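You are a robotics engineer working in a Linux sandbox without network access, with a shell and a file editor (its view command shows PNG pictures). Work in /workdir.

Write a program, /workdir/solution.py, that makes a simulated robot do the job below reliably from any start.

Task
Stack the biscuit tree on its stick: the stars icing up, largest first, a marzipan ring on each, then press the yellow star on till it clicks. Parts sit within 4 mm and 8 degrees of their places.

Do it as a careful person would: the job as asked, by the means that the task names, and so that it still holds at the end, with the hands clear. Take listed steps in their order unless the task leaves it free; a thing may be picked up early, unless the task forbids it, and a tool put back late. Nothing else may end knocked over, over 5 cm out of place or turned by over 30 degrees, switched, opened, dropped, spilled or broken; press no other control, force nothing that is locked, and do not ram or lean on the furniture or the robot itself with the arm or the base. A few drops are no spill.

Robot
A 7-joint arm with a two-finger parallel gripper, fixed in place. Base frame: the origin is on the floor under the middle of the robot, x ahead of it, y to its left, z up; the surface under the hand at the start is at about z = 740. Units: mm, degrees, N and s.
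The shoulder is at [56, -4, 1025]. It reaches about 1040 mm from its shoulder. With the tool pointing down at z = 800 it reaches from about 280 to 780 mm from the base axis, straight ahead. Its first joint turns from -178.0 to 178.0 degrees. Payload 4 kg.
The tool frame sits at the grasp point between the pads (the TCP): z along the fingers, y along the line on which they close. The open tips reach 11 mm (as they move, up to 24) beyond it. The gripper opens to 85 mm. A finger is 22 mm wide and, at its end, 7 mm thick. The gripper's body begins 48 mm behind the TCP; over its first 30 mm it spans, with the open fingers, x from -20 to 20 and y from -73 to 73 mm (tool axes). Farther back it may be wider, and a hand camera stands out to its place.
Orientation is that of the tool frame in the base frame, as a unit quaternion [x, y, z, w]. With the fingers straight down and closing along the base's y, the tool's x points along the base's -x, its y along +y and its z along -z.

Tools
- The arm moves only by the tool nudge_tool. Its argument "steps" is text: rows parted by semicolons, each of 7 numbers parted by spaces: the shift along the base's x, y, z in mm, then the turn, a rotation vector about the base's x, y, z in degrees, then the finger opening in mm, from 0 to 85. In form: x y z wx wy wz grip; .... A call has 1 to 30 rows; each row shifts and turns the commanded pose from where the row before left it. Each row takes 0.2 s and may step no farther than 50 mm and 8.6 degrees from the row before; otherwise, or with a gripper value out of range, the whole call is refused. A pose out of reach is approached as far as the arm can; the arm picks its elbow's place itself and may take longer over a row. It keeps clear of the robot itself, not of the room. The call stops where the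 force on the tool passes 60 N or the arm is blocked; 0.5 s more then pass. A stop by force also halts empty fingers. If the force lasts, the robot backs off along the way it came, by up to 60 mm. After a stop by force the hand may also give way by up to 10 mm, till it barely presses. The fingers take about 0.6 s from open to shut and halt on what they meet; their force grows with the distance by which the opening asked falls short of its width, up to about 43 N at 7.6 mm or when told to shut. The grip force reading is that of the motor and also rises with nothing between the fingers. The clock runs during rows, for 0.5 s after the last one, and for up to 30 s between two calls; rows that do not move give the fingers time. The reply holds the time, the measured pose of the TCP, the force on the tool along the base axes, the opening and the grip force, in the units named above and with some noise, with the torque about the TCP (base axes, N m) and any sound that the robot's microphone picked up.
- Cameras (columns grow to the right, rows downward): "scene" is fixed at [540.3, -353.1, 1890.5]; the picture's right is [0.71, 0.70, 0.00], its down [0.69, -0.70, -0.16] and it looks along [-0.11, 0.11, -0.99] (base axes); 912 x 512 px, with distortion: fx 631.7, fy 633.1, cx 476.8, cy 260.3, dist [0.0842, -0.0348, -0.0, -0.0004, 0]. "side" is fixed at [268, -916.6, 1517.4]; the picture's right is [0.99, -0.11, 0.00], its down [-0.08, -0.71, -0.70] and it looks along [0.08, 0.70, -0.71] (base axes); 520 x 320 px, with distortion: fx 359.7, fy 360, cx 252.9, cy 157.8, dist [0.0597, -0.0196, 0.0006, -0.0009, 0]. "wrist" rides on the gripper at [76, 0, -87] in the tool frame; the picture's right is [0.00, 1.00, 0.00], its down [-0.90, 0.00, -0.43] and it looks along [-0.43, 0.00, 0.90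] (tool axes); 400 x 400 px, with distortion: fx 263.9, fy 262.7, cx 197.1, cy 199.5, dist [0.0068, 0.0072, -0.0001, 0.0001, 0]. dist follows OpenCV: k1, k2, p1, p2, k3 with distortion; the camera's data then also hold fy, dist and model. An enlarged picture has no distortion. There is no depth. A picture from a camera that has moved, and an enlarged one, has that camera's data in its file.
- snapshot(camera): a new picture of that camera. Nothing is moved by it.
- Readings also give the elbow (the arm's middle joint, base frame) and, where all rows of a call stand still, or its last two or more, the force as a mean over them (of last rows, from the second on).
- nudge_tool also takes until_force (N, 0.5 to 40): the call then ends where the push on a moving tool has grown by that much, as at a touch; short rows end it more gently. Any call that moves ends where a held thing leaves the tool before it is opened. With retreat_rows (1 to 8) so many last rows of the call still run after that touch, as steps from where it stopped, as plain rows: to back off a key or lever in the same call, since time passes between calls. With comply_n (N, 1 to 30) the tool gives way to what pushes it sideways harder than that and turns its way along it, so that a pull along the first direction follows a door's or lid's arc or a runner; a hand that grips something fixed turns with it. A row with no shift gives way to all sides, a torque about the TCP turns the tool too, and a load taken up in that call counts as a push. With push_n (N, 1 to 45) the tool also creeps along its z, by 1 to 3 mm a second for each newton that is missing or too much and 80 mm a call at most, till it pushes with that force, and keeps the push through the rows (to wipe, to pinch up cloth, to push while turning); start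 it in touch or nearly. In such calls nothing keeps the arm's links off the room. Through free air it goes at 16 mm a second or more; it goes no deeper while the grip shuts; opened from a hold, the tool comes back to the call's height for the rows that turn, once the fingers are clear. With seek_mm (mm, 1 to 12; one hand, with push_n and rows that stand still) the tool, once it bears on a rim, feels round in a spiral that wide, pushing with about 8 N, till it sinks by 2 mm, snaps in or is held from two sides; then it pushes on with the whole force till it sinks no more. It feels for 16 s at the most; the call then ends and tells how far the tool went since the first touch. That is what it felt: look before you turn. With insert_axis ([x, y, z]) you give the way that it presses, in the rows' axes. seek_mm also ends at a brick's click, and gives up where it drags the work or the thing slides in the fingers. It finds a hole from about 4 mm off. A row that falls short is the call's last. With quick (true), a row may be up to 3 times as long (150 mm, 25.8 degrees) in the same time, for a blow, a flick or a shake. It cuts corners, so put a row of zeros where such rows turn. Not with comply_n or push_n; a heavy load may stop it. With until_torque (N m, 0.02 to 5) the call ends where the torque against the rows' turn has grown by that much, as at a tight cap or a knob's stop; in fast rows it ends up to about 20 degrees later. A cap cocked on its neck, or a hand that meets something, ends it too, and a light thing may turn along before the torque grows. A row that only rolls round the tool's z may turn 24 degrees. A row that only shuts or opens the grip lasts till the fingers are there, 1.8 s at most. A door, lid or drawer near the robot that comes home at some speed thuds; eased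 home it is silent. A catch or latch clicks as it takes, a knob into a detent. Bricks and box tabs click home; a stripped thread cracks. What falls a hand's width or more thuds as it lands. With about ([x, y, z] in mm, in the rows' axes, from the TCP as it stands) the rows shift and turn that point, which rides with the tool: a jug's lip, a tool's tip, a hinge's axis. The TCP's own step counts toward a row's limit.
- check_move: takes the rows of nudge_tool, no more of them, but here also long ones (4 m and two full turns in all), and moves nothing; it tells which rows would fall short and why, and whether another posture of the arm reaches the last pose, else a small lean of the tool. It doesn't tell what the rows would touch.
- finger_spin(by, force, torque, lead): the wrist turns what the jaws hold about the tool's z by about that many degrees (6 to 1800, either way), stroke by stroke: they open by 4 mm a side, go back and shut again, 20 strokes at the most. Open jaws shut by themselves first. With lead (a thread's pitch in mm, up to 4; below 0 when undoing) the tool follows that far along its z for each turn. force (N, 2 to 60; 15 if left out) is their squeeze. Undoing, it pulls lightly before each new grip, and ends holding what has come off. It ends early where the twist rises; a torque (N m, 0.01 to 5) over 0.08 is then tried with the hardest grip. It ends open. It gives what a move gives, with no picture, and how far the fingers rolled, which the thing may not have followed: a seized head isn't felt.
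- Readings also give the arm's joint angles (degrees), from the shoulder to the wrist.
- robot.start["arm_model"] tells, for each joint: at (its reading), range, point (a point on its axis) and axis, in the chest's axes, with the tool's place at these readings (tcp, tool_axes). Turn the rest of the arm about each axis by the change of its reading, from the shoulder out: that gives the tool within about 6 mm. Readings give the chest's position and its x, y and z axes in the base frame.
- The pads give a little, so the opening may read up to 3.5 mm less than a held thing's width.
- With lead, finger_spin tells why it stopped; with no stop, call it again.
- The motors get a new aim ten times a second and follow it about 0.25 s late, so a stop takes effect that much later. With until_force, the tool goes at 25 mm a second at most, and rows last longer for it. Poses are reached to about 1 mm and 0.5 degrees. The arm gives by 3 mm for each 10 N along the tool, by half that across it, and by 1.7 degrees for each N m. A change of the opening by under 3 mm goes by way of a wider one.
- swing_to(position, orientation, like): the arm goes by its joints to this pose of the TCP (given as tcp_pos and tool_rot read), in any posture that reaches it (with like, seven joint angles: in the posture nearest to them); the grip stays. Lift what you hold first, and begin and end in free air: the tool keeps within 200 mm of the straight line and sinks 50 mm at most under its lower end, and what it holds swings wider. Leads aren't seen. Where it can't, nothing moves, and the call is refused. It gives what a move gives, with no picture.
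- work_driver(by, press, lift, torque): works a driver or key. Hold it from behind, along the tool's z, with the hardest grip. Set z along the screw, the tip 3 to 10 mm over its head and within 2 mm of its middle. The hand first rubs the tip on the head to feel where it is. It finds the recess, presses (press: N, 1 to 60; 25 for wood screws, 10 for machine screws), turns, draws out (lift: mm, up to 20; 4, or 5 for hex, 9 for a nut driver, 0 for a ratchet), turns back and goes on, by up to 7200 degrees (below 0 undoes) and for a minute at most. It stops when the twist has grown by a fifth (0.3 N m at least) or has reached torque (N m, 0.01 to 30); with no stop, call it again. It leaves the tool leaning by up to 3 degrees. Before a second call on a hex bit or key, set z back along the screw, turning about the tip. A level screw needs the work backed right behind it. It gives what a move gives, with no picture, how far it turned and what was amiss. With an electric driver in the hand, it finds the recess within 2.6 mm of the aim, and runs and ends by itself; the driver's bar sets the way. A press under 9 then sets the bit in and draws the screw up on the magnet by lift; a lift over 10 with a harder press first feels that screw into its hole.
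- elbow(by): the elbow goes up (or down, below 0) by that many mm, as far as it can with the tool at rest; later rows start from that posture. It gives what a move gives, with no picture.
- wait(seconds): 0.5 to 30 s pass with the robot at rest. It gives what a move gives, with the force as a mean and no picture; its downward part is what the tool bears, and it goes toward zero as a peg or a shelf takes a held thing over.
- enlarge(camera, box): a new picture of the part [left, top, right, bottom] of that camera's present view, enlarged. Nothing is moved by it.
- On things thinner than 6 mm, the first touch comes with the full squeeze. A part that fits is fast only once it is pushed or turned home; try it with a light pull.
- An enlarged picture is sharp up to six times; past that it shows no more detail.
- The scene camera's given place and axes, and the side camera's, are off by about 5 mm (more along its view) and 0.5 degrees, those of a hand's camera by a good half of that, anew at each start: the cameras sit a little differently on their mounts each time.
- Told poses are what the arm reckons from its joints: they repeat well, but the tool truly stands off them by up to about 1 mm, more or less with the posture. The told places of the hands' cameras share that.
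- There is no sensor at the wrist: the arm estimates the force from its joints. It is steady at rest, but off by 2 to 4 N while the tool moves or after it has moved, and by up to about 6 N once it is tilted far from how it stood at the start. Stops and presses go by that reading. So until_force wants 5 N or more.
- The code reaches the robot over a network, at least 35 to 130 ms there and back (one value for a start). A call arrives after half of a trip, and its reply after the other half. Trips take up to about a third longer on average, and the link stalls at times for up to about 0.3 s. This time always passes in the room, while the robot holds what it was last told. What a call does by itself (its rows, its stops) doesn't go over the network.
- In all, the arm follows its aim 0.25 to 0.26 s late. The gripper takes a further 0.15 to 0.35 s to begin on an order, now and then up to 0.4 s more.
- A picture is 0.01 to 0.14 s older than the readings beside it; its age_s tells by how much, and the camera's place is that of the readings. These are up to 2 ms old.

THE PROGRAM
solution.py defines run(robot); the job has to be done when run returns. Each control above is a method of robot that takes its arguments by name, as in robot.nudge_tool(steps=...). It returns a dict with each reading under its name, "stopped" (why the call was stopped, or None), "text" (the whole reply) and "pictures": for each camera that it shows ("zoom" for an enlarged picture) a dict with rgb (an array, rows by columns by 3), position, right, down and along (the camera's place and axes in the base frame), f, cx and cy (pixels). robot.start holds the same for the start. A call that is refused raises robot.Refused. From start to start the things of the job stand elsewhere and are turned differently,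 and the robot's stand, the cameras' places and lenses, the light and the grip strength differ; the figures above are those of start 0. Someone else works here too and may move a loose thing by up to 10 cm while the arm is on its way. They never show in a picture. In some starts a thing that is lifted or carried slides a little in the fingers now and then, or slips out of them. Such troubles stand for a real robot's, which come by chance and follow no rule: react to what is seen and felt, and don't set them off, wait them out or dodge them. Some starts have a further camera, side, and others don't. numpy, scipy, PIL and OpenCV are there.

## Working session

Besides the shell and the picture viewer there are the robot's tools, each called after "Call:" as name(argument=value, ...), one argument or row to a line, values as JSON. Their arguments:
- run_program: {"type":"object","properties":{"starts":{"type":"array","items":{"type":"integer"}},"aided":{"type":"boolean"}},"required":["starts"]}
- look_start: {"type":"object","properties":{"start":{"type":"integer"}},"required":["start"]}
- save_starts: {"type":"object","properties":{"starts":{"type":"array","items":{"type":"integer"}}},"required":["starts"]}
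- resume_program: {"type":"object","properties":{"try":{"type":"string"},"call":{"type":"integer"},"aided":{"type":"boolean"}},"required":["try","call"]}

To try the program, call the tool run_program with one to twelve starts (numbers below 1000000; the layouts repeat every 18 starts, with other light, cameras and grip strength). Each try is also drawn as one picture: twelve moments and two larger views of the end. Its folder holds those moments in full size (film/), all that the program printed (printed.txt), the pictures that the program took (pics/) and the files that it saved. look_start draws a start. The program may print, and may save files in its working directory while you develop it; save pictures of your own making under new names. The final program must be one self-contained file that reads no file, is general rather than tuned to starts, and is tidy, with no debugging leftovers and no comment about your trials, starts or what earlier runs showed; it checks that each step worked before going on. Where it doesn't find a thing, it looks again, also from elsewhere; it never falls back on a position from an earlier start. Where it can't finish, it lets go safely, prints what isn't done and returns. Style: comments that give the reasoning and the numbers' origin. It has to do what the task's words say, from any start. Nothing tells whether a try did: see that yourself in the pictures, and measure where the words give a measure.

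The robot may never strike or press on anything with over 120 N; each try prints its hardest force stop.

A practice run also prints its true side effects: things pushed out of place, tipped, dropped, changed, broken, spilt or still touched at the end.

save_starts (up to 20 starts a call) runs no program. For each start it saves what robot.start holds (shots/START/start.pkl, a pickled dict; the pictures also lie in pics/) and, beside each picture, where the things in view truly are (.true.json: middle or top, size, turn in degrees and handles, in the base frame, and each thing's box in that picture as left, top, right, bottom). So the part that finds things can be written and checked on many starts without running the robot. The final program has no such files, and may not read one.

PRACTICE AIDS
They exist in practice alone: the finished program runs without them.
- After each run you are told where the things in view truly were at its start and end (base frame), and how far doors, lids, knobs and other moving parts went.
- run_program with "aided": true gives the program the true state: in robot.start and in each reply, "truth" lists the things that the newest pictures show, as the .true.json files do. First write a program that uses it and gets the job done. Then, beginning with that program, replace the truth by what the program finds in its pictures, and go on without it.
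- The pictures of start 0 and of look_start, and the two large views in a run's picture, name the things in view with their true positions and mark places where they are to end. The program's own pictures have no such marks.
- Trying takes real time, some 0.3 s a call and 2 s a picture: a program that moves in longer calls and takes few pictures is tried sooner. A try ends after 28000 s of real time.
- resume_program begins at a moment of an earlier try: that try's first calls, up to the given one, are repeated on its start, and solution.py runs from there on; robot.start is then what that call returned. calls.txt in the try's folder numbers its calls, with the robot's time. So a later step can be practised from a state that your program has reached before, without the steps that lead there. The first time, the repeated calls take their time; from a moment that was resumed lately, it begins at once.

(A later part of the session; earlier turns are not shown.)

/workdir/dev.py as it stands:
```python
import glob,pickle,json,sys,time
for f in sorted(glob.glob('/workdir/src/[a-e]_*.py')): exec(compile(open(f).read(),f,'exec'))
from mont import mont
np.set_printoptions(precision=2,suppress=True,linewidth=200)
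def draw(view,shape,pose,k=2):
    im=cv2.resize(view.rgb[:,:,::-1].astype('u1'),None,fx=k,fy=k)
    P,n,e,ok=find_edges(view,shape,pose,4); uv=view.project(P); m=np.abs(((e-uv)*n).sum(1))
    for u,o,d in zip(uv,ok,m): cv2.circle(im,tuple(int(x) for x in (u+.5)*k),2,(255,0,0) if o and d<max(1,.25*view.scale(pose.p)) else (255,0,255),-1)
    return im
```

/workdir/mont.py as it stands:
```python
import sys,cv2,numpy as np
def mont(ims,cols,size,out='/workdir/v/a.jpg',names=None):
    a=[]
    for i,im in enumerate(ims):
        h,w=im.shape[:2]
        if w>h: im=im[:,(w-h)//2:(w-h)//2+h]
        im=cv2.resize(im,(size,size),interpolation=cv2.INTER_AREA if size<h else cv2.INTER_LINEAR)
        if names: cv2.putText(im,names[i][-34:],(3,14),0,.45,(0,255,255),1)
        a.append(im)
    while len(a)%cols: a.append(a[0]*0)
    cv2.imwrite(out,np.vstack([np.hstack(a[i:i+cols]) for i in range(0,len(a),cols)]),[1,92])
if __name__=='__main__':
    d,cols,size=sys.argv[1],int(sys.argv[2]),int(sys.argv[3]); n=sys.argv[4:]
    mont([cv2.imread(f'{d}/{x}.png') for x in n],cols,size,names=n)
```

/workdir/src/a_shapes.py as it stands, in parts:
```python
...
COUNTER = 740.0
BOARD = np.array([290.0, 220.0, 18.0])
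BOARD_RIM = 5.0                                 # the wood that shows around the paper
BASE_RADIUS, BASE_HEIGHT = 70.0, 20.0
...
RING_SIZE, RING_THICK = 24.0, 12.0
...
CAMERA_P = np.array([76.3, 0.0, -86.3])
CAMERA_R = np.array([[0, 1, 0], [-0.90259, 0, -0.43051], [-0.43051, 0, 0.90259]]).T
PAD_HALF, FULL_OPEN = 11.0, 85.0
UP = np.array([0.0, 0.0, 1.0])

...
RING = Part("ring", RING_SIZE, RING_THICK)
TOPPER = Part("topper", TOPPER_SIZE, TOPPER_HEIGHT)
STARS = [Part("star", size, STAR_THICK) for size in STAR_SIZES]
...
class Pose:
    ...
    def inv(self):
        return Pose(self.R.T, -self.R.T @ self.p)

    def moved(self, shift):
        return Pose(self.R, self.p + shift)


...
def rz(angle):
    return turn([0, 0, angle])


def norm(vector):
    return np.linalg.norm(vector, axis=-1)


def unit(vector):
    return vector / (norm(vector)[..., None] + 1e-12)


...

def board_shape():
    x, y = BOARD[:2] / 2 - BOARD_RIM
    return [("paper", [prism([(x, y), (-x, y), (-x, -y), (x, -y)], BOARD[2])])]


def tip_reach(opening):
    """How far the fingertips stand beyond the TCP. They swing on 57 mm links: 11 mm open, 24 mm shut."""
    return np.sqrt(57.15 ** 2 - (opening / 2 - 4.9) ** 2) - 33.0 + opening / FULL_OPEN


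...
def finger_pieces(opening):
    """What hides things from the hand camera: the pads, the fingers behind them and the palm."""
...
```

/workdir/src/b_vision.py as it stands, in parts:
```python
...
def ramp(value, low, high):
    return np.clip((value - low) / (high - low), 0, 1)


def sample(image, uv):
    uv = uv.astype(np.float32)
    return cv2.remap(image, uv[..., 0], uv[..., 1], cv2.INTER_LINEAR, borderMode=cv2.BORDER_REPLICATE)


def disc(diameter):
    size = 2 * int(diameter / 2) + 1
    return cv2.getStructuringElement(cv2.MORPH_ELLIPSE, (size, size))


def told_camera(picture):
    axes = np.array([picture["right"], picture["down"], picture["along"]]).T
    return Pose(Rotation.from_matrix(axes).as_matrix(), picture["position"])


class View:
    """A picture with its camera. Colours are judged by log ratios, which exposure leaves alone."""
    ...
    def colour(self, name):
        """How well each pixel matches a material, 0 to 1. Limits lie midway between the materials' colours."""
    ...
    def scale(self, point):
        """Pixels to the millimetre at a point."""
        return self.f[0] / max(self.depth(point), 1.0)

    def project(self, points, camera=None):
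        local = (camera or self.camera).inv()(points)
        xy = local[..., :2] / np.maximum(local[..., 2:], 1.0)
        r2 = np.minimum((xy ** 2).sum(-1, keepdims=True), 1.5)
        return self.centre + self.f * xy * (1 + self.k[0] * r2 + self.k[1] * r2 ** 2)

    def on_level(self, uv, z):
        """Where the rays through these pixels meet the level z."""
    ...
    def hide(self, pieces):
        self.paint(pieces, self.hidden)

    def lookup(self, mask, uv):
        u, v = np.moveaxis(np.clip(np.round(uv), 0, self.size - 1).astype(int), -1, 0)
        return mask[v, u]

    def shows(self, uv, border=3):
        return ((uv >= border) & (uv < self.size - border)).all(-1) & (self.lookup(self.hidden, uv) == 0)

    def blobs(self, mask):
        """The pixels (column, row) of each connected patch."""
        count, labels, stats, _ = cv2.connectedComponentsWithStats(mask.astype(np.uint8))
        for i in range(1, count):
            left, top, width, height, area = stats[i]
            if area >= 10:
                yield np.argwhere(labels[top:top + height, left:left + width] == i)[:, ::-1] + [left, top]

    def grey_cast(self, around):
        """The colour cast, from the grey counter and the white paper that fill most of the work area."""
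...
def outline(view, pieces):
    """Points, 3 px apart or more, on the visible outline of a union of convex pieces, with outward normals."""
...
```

View /workdir/v/a.jpg

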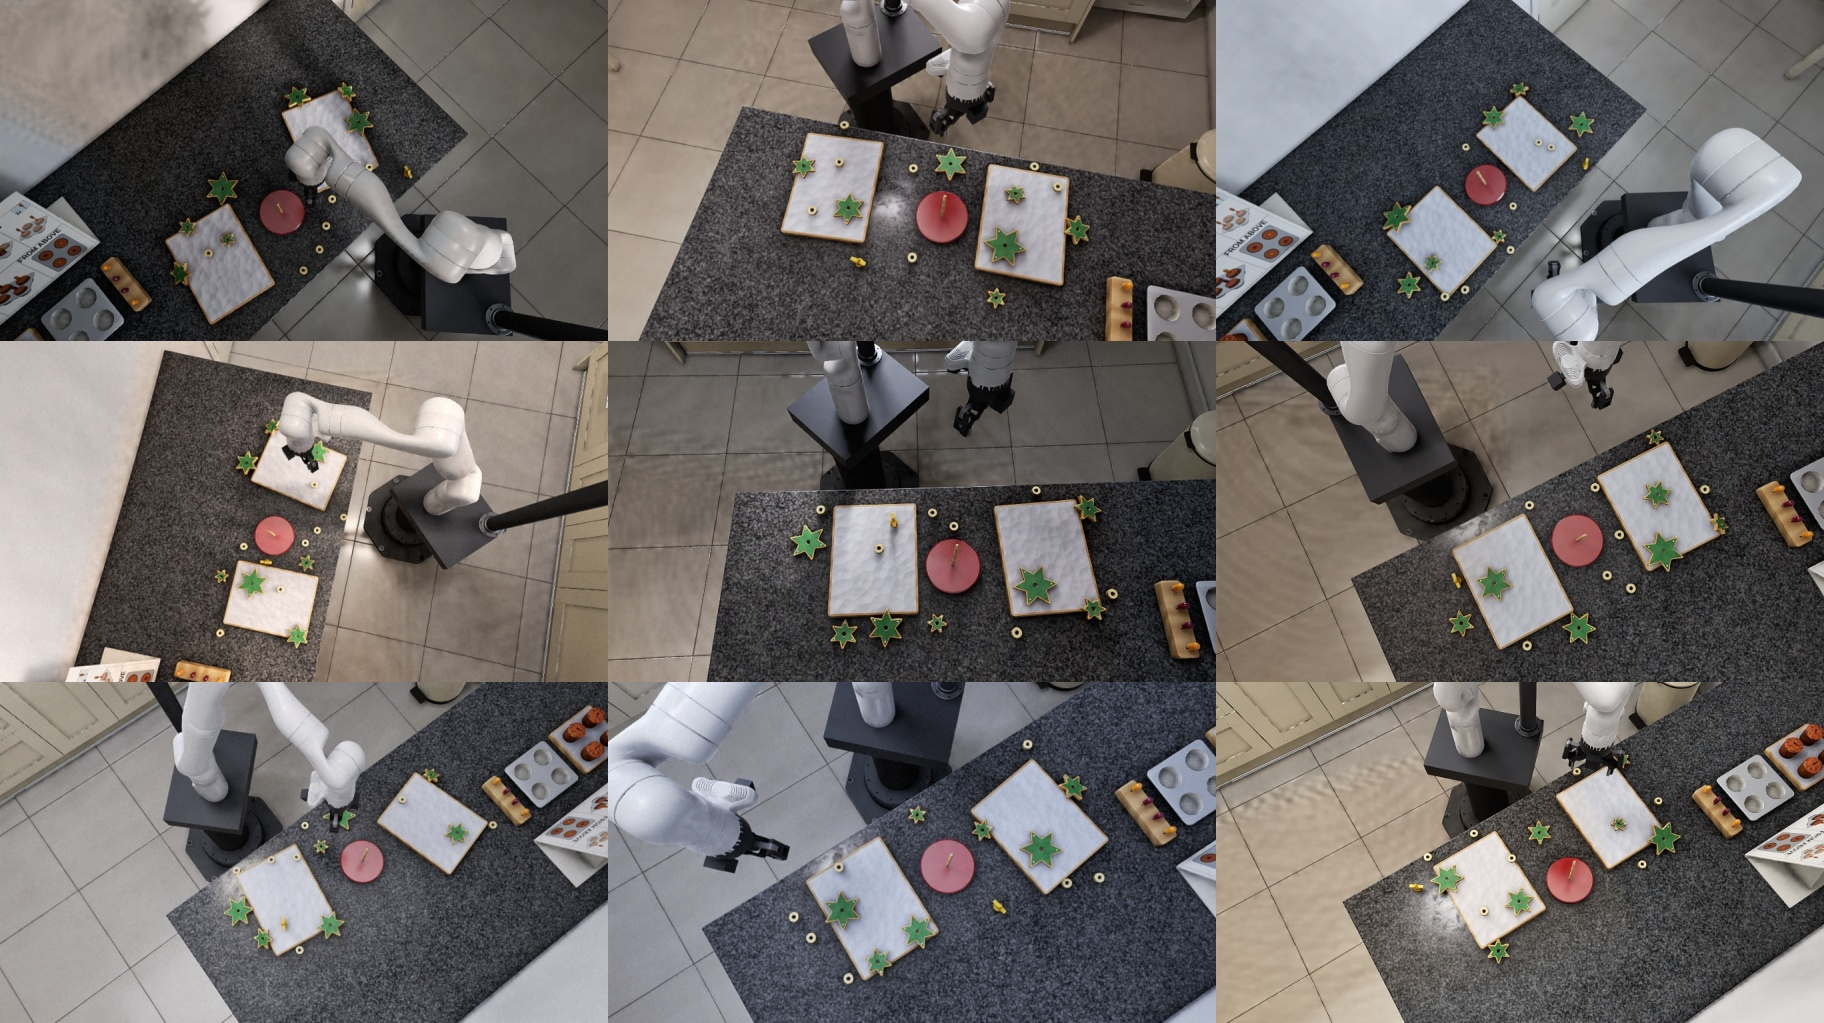

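```bash
cd /workdir && cat > src/c_finding.py <<'E'


# ---------------------------------------------------------------------------------------------- finding things
class Thing:
    """A loose part and where it was last seen. To the hand it is an upright cylinder to keep out of."""

    def __init__(self, part, p, top, strength):
        self.part, self.p, self.top, self.strength = part, p, top, strength
        self.checked, self.failures = False, 0


def level_grid(centre, half, cell):
    steps = np.arange(-half, half + cell / 2, cell)
    return np.dstack([*np.meshgrid(steps, steps), np.zeros((len(steps),) * 2)]) + centre


def top_down(view, image, grid):
    """An image laid on a level grid; 0 where the picture doesn't show the grid, or only at a glancing angle."""
    uv = view.project(grid)
    return sample(image, uv) * (view.shows(uv) & (unit(view.camera.p - grid)[..., 2] > 0.62))


def extent(view, pixels, z):
    """A patch laid on the level z: its middle, area, the variances and axes of its filled outline, and that outline."""
    corner = pixels.min(0) - 1
    mask = np.zeros((pixels.max(0) - corner + 2)[::-1], np.uint8)
    mask[tuple((pixels - corner).T[::-1])] = 1
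    mask = cv2.resize(mask, None, fx=3, fy=3, interpolation=cv2.INTER_NEAREST)
    contour = max(cv2.findContours(mask, cv2.RETR_EXTERNAL, cv2.CHAIN_APPROX_NONE)[0], key=len)[:, 0]
    points = view.on_level((contour - 1) / 3 + corner, z)
    origin = points.mean(0)
    m = cv2.moments((points - origin)[:, :2].astype(np.float32))
    area = max(m["m00"], 1e-6)
    variances, axes = np.linalg.eigh(np.array([[m["mu20"], m["mu11"]], [m["mu11"], m["mu02"]]]) / area)
    return origin + [m["m10"] / area, m["m01"] / area, 0], area, np.maximum(variances, 1e-6), axes, points


def nearest_star(size):
    return min(STARS, key=lambda star: abs(star.size - size))


def off_boards(boards, points):
    """How far places are outside the nearest board's edge; below 0 on a board."""
    gaps = [(np.abs(board.inv()(points)[..., :2]) - BOARD[:2] / 2).max(-1) for board in boards]
    return np.min(gaps + [np.full(np.shape(points)[:-1], 1e3)], axis=0)


def icing_patches(view):
    """The green patches that the picture shows whole: their pixels, middle and the size of their star."""
    green = view.colour("green") > 0.5
    solid = cv2.morphologyEx(green.astype(np.uint8), cv2.MORPH_OPEN, np.ones((2, 2)))
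    hidden = cv2.dilate(view.hidden, disc(5))
    for pixels in view.blobs(green & (cv2.dilate(solid, disc(5)) > 0)):
        if view.shows(pixels).all() and not view.lookup(hidden, pixels).any():
            p, area, variances, _, _ = extent(view, pixels, COUNTER + 20)
            # From the icing's outline; blur into the biscuit's colour takes about 3 px off the size.
            size = np.sqrt(variances[1]) / 0.184 + 9.5 + 3 / view.scale(p)
            if 38 < size < 122 and area > 150:
                yield pixels, p, size


def spots(evidence, grid):
    """Places on a map of 2 mm cells where a patch as large as a ring stands out, and how strongly."""
    r = norm(level_grid(0, 22, 2))
    core, around = r <= 11, (r > 16) & (r <= 22)
    score = cv2.filter2D(evidence, -1, core / core.sum() - around / around.sum())
    peaks = (score > 0.36) & (score == cv2.dilate(score, disc(21)))
    return zip(grid[peaks], score[peaks])


def sightings(view, boards):
    """The loose parts that a wide picture shows."""
    found = [(nearest_star(size), p, 1.0) for _, p, size in icing_patches(view)]
    grid = level_grid(view.on_level(view.size / 2, COUNTER + 15), 760, 2)
    bright = ramp(view.rgb[..., 0], 50, 80).astype(np.float32)
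    green, yellow, cream = (top_down(view, view.colour(c) * (1 if c == "green" else bright), grid)
                            for c in ("green", "yellow", "cream"))
    # Where icing blurs into biscuit, or yellow into grey, the mixture looks like another material.
    free = cv2.dilate(cv2.erode((green > 0.5).astype(np.uint8), disc(3)), disc(9)) == 0
    toppers = sorted(spots(yellow * free, grid), key=lambda spot: -spot[1])
    found += [(TOPPER, p, strength) for i, (p, strength) in enumerate(toppers)
              if all(norm(p - other) > 45 for other, _ in toppers[:i])]
    found += [(RING, p, strength) for p, strength in spots(cream * free, grid)
              if all(norm(p - other) > 30 for other, _ in toppers)]
    things = []
    for part, p, strength in found:
        if norm(p[:2]) > REACH or unit(view.camera.p - p)[2] < 0.62:
            continue
        edge = off_boards(boards, p)
        floor = COUNTER + BOARD[2] * (edge < 0)
        p = view.on_level(view.project(p), floor + (part.height if part.kind == "star" else part.height / 2))
        top = floor + (RING_SIZE if part == RING else part.height)                  # a ring may stand on its rim
        if part.kind == "star" and -5 < edge < part.size / 2 + 5:
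            top = COUNTER + 46                                                      # a star may lean on the board
        things.append(Thing(part, np.r_[p[:2], floor + part.height / 2], top, strength))
    return things


def find_stand(view):
    """The red patch that is as large and as round as the stand's base."""
    for pixels in sorted(view.blobs(view.colour("red") > 0.5), key=len, reverse=True)[:6]:
        points = view.on_level(pixels, COUNTER + BASE_HEIGHT)[:, :2].astype(np.float32)
        centre, radius = cv2.minEnclosingCircle(points)
        if abs(radius - BASE_RADIUS) < 10 and cv2.contourArea(cv2.convexHull(points)) > 0.8 * np.pi * radius ** 2:
            return np.array([*centre, COUNTER])
    return None


def fit_board(view, board, span):
    """Shift a board by up to span mm to where its wooden rim is most yellow against its paper.

    Returns the pose and the share of the rim that was seen to be so."""
    s = np.linspace(-0.9, 0.9, 24)
    lines = [np.vstack([np.c_[s * x, s * 0 + k * y, s * 0] for k in (1, -1)] +
                       [np.c_[s * 0 + k * x, s * y, s * 0] for k in (1, -1)]) + BOARD[2] * UP
             for x, y in (BOARD[:2] / 2 - BOARD_RIM / 2, BOARD[:2] / 2 - BOARD_RIM - 3.5)]
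    for span in (span, span / 3, span / 9):
        shifts = level_grid(0, span, span / 4).reshape(-1, 3)
        poses = [Pose(rz(yaw) @ board.R, board.p + shift) for yaw in np.linspace(-1, 1, 5) * span / 5 for shift in shifts]
        rim, paper = (view.project(np.array([pose(line) for pose in poses])) for line in lines)
        step = (sample(view.yellowness, rim) - sample(view.yellowness, paper)) * view.shows(rim)
        step = np.clip(step, 0, 0.6) * ramp(sample(view.rgb, paper)[..., 2] / (sample(view.rgb, rim)[..., 2] + 1), 1, 1.2)
        # What the picture doesn't show stays as it was.
        best = np.argmax(step.mean(1) - [4e-4 * norm(pose(lines[0]) - board(lines[0])).mean() for pose in poses])
        board = poses[best]
    return board, (step[best] > 0.08).mean()


def find_boards(view, around):
    """Boards are found by their wooden rims on a map of 4 mm cells."""
    grid, patch = level_grid([*around[:2], COUNTER + BOARD[2]], 640, 4), level_grid(0, 200, 4)
    wood = top_down(view, view.colour("wood"), grid)
    best, best_yaw = np.zeros_like(wood), np.zeros_like(wood)
    for yaw in range(0, 180, 2):
        edge = off_boards([Pose(rz(yaw))], patch) + BOARD_RIM / 2
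        rim, beside = np.abs(edge) < 4, (np.abs(edge) > 8) & (np.abs(edge) < 18)
        score = cv2.filter2D(wood, -1, rim / rim.sum() - beside / beside.sum())
        best_yaw[score > best], best = yaw, np.maximum(best, score)
    boards = []
    while best.max() > 0.15:
        i = np.unravel_index(best.argmax(), best.shape)
        board, share = fit_board(view, Pose(rz(best_yaw[i]), grid[i] - BOARD[2] * UP), 8)
        if share > 0.5:
            boards.append(board)
        best[norm(grid - grid[i]) < BOARD[1]] = 0
    return boards


def find_clutter(view, stand):
    """Places, 20 mm apart, on strongly coloured things over 30 mm wide that are no parts of the tree."""
    grid = level_grid(stand + 30 * UP, 760, 4)
    strong = (view.yellowness > 0.42) | (view.redness > 0.42)
    strong = top_down(view, (strong & (view.redness > 0.1)).astype(np.float32), grid) > 0.5
    strong &= norm((grid - stand)[..., :2]) > BASE_RADIUS + 15
    solid = cv2.morphologyEx(strong.astype(np.uint8), cv2.MORPH_OPEN, disc(7))
    return grid[::5, ::5][solid[::5, ::5] > 0]
E
python3 - <<'E'
s=open('/workdir/src/a_shapes.py').read()
i=s.index('def board_shape'); j=s.index('def tip_reach')
s=s[:i]+s[j:]
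s=s.replace("UP = np.array","REACH = 1100.0                                  # no part lies farther from the base than the fingertips get\nUP = np.array")
open('/workdir/src/a_shapes.py','w').write(s)
E
cat > t6.py <<'E'
from dev import *
import os
ims=[];E={'s':[],'w':[]}
for s in sorted(int(x) for x in os.listdir('shots')):
    if len(sys.argv)>1 and str(s) not in sys.argv[1:]: continue
    d=pickle.load(open(f'shots/{s}/start.pkl','rb')); T=json.load(open(f'shots/{s}/pics/000_scene.true.json'))['things']
    T+=[t for t in json.load(open(f'shots/{s}/pics/000_wrist.true.json'))['things'] if t['centre'] not in [x['centre'] for x in T]]
    S=np.array([t for t in T if t['name']=='tree stand'][0]['centre']); S[2]=740
    c=d['pictures']['scene']; v=View(c,told_camera(c)); st=find_stand(v)
    if st is None: print(s,'no stand'); continue
    v=View(c,told_camera(c).moved(S-st),v.grey_cast(st)); t0=time.time(); B=find_boards(v,S); t0=time.time()-t0
    C=find_clutter(v,S); im=c['rgb'][:,:,::-1].copy()
    for u in v.project(C): cv2.circle(im,tuple(u.astype(int)),3,(255,0,255),-1)
    ims.append(cv2.resize(im,(456,256)))
    o=[s,[round(float(fit_board(v,b,3)[1]),2) for b in B],len(C)]
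    for cam in ('scene','wrist'):
        if cam=='wrist':
            c=d['pictures']['wrist']; v=View(c,told_camera(c)); t=v.camera@Pose(CAMERA_R,CAMERA_P).inv(); v.hide([t(p) for p in finger_pieces(85)]); v=View(c,v.camera,v.grey_cast(S)); v.hide([t(p) for p in finger_pieces(85)])
        seen=sightings(v,B); errs=[];lo=1
        for t in T:
            k={'ma':'ring','st':'star','su':'topper'}.get(t['name'][:2])
            if not k: continue
            m=[x for x in seen if x.part.kind==k and norm(x.p[:2]-t['centre'][:2])<25]
            if not m:
                if v.shows(v.project(np.array(t['centre'])+np.array([[1,1,0],[1,-1,0],[-1,1,0],[-1,-1,0]])*t['size'][0]/2)).all() and unit(v.camera.p-t['centre'])[2]>.67: o.append(f"MISS{cam[0]} {k}{np.array(t['centre'][:2],int)}")
                continue
            seen.remove(m[0]); errs.append(norm(m[0].p[:2]-t['centre'][:2])); lo=min(lo,m[0].strength)
            if k=='star' and m[0].part.size!=t['size'][0]: o.append(f"{cam[0]}:{t['size'][0]:.0f}>{m[0].part.size}")
        o+=['|%.0f %.2f|'%(max(errs+[0]),lo)]+[f'FALSE{cam[0]} {x.part.kind}{x.p[:2].astype(int)}{x.strength:.2f}' for x in seen]
    print(*o)
ims=(ims+[ims[0]*0]*20)[:20]
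cv2.imwrite('v/a.jpg',np.vstack([np.hstack(ims[i:i+4]) for i in range(0,20,4)]))
E
time python3 t6.py
```

```text
0 [0.97, 0.96] 0 |8 0.71| FALSEs ring[717 438]0.39 MISSw star[693 188] |12 0.73| FALSEw ring[ 657 -303]0.46 FALSEw ring[868 -70]0.66 FALSEw ring[891 -45]0.66 FALSEw ring[662 214]0.60
1 [0.95, 0.93] 0 |9 0.74| |11 0.87| FALSEw ring[875 -88]0.44 FALSEw ring[732 489]0.44
2 [0.94, 0.57] 7 MISSs ring[ 511 -301] |6 0.59| FALSEs ring[ 548 -492]0.49 FALSEs ring[ 598 -472]0.41 w:108>98 |4 0.86|
3 [0.99, 0.95] 2 |12 0.74| FALSEs ring[1053  119]0.37 FALSEs ring[1023  147]0.64 FALSEs ring[1009  199]0.44 FALSEs ring[908 593]0.38 |10 0.78| FALSEw ring[ 702 -135]0.49 FALSEw ring[853 -90]0.36 FALSEw ring[747 -35]0.48 FALSEw ring[856 161]0.80 FALSEw ring[831 186]0.48
4 [0.99, 0.71] 1 |7 0.58| w:48>58 |17 0.68|
5 [0.94, 0.92] 4 |11 0.63| FALSEs ring[ 893 -104]0.46 |13 0.72| FALSEw ring[644 199]0.41
6 [0.8, 0.94] 1 s:78>88 |7 0.69| FALSEs ring[ 412 -530]0.37 FALSEs ring[ 517 -490]0.46 FALSEs ring[ 573 -468]0.49 FALSEs ring[1062   28]0.51 FALSEs ring[1036   58]0.65 FALSEs ring[1006   92]0.68 FALSEs ring[-243  342]0.37 FALSEs ring[-181  406]0.41 FALSEs ring[-205  459]0.36 FALSEs ring[-271  501]0.37 w:98>108 |10 0.80| FALSEw ring[ 378 -565]0.43 FALSEw ring[ 414 -532]0.50 FALSEw ring[ 533 -520]0.50 FALSEw ring[ 524 -489]0.50 FALSEw ring[ 582 -466]0.54 FALSEw ring[ 545 -464]0.48 FALSEw ring[ 699 -173]0.46
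7 [0.95, 0.83] 3 |14 0.63| FALSEs ring[ 789 -119]0.44 |22 0.77| FALSEw ring[ 798 -122]0.64 FALSEw ring[820 -54]0.56 FALSEw ring[740  92]0.45 FALSEw ring[727 142]0.48 FALSEw ring[573 300]0.40
8 [0.95, 1.0] 32 |7 0.82| FALSEs ring[1031  164]0.41 |22 0.85| FALSEw ring[ 601 -337]0.40
9 [0.99, 0.97] 0 |7 0.39| FALSEs ring[-357 -106]0.45 FALSEs ring[-276  -24]0.38 FALSEs ring[-16 240]0.40 FALSEs ring[850 447]0.36 FALSEs ring[907 528]0.41 FALSEs ring[314 552]0.48 FALSEs ring[802 554]0.48 FALSEs ring[888 560]0.59 |11 0.85| FALSEw ring[ 721 -278]0.54 FALSEw ring[ 700 -258]0.49 FALSEw ring[ 336 -159]0.50 FALSEw ring[740 -83]0.43 FALSEw ring[571 370]0.53 FALSEw ring[612 384]0.41
10 [0.93, 1.0] 2 |7 0.52| |1 0.91| FALSEw ring[ 834 -126]0.49
11 [1.0, 0.86] 30 s:108>88 |20 0.38| FALSEs ring[446 -41]0.39 FALSEs ring[1088   48]0.43 FALSEs ring[994 149]0.46 |6 0.38|
12 [0.95, 0.97] 4 |6 0.77| FALSEs ring[786 320]0.43 FALSEs ring[742 356]0.38 FALSEs ring[887 457]0.47 FALSEs ring[748 479]0.55 FALSEs ring[885 496]0.44 FALSEs ring[748 522]0.40 |4 0.81| FALSEw ring[ 764 -241]0.37 FALSEw ring[ 327 -215]0.44 FALSEw ring[564 276]0.62 FALSEw ring[611 291]0.56
13 [1.0, 0.82] 1 |6 0.80| |9 0.41| FALSEw ring[756  83]0.41
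14 [0.95, 0.86] 23 |7 0.65| |8 0.58| FALSEw ring[ 759 -321]0.36
15 [0.89, 0.91] 0 |8 0.56| FALSEs ring[  409 -1019]0.37 FALSEs ring[ 446 -985]0.43 FALSEs ring[805 326]0.42 FALSEs ring[779 471]0.53 FALSEs ring[890 479]0.52 FALSEs ring[290 491]0.40 |15 0.60| FALSEw ring[ 577 -502]0.36
16 [1.0, 0.95] 0 |6 0.79| FALSEs ring[991 -38]0.48 FALSEs ring[831 282]0.40 FALSEs ring[888 397]0.36 FALSEs ring[281 421]0.37 FALSEs ring[269 454]0.46 MISSw star[ 314 -607] |9 0.78| FALSEw ring[  88 -691]0.37 FALSEw ring[ 289 -618]0.48 FALSEw ring[ 315 -581]0.48 FALSEw ring[ 556 -438]0.82 FALSEw ring[ 224 -399]0.55 FALSEw ring[ 253 -372]0.55 FALSEw ring[ 442 -219]0.37
17 [0.93, 0.91] 27 s:58>48 |8 0.60| FALSEs ring[ 52 772]0.40 |6 0.77| FALSEw ring[484  73]0.37 FALSEw ring[482  75]0.37 FALSEw ring[273 621]0.40
real	0m46.514s
user	0m44.210s
sys	0m2.361s
```

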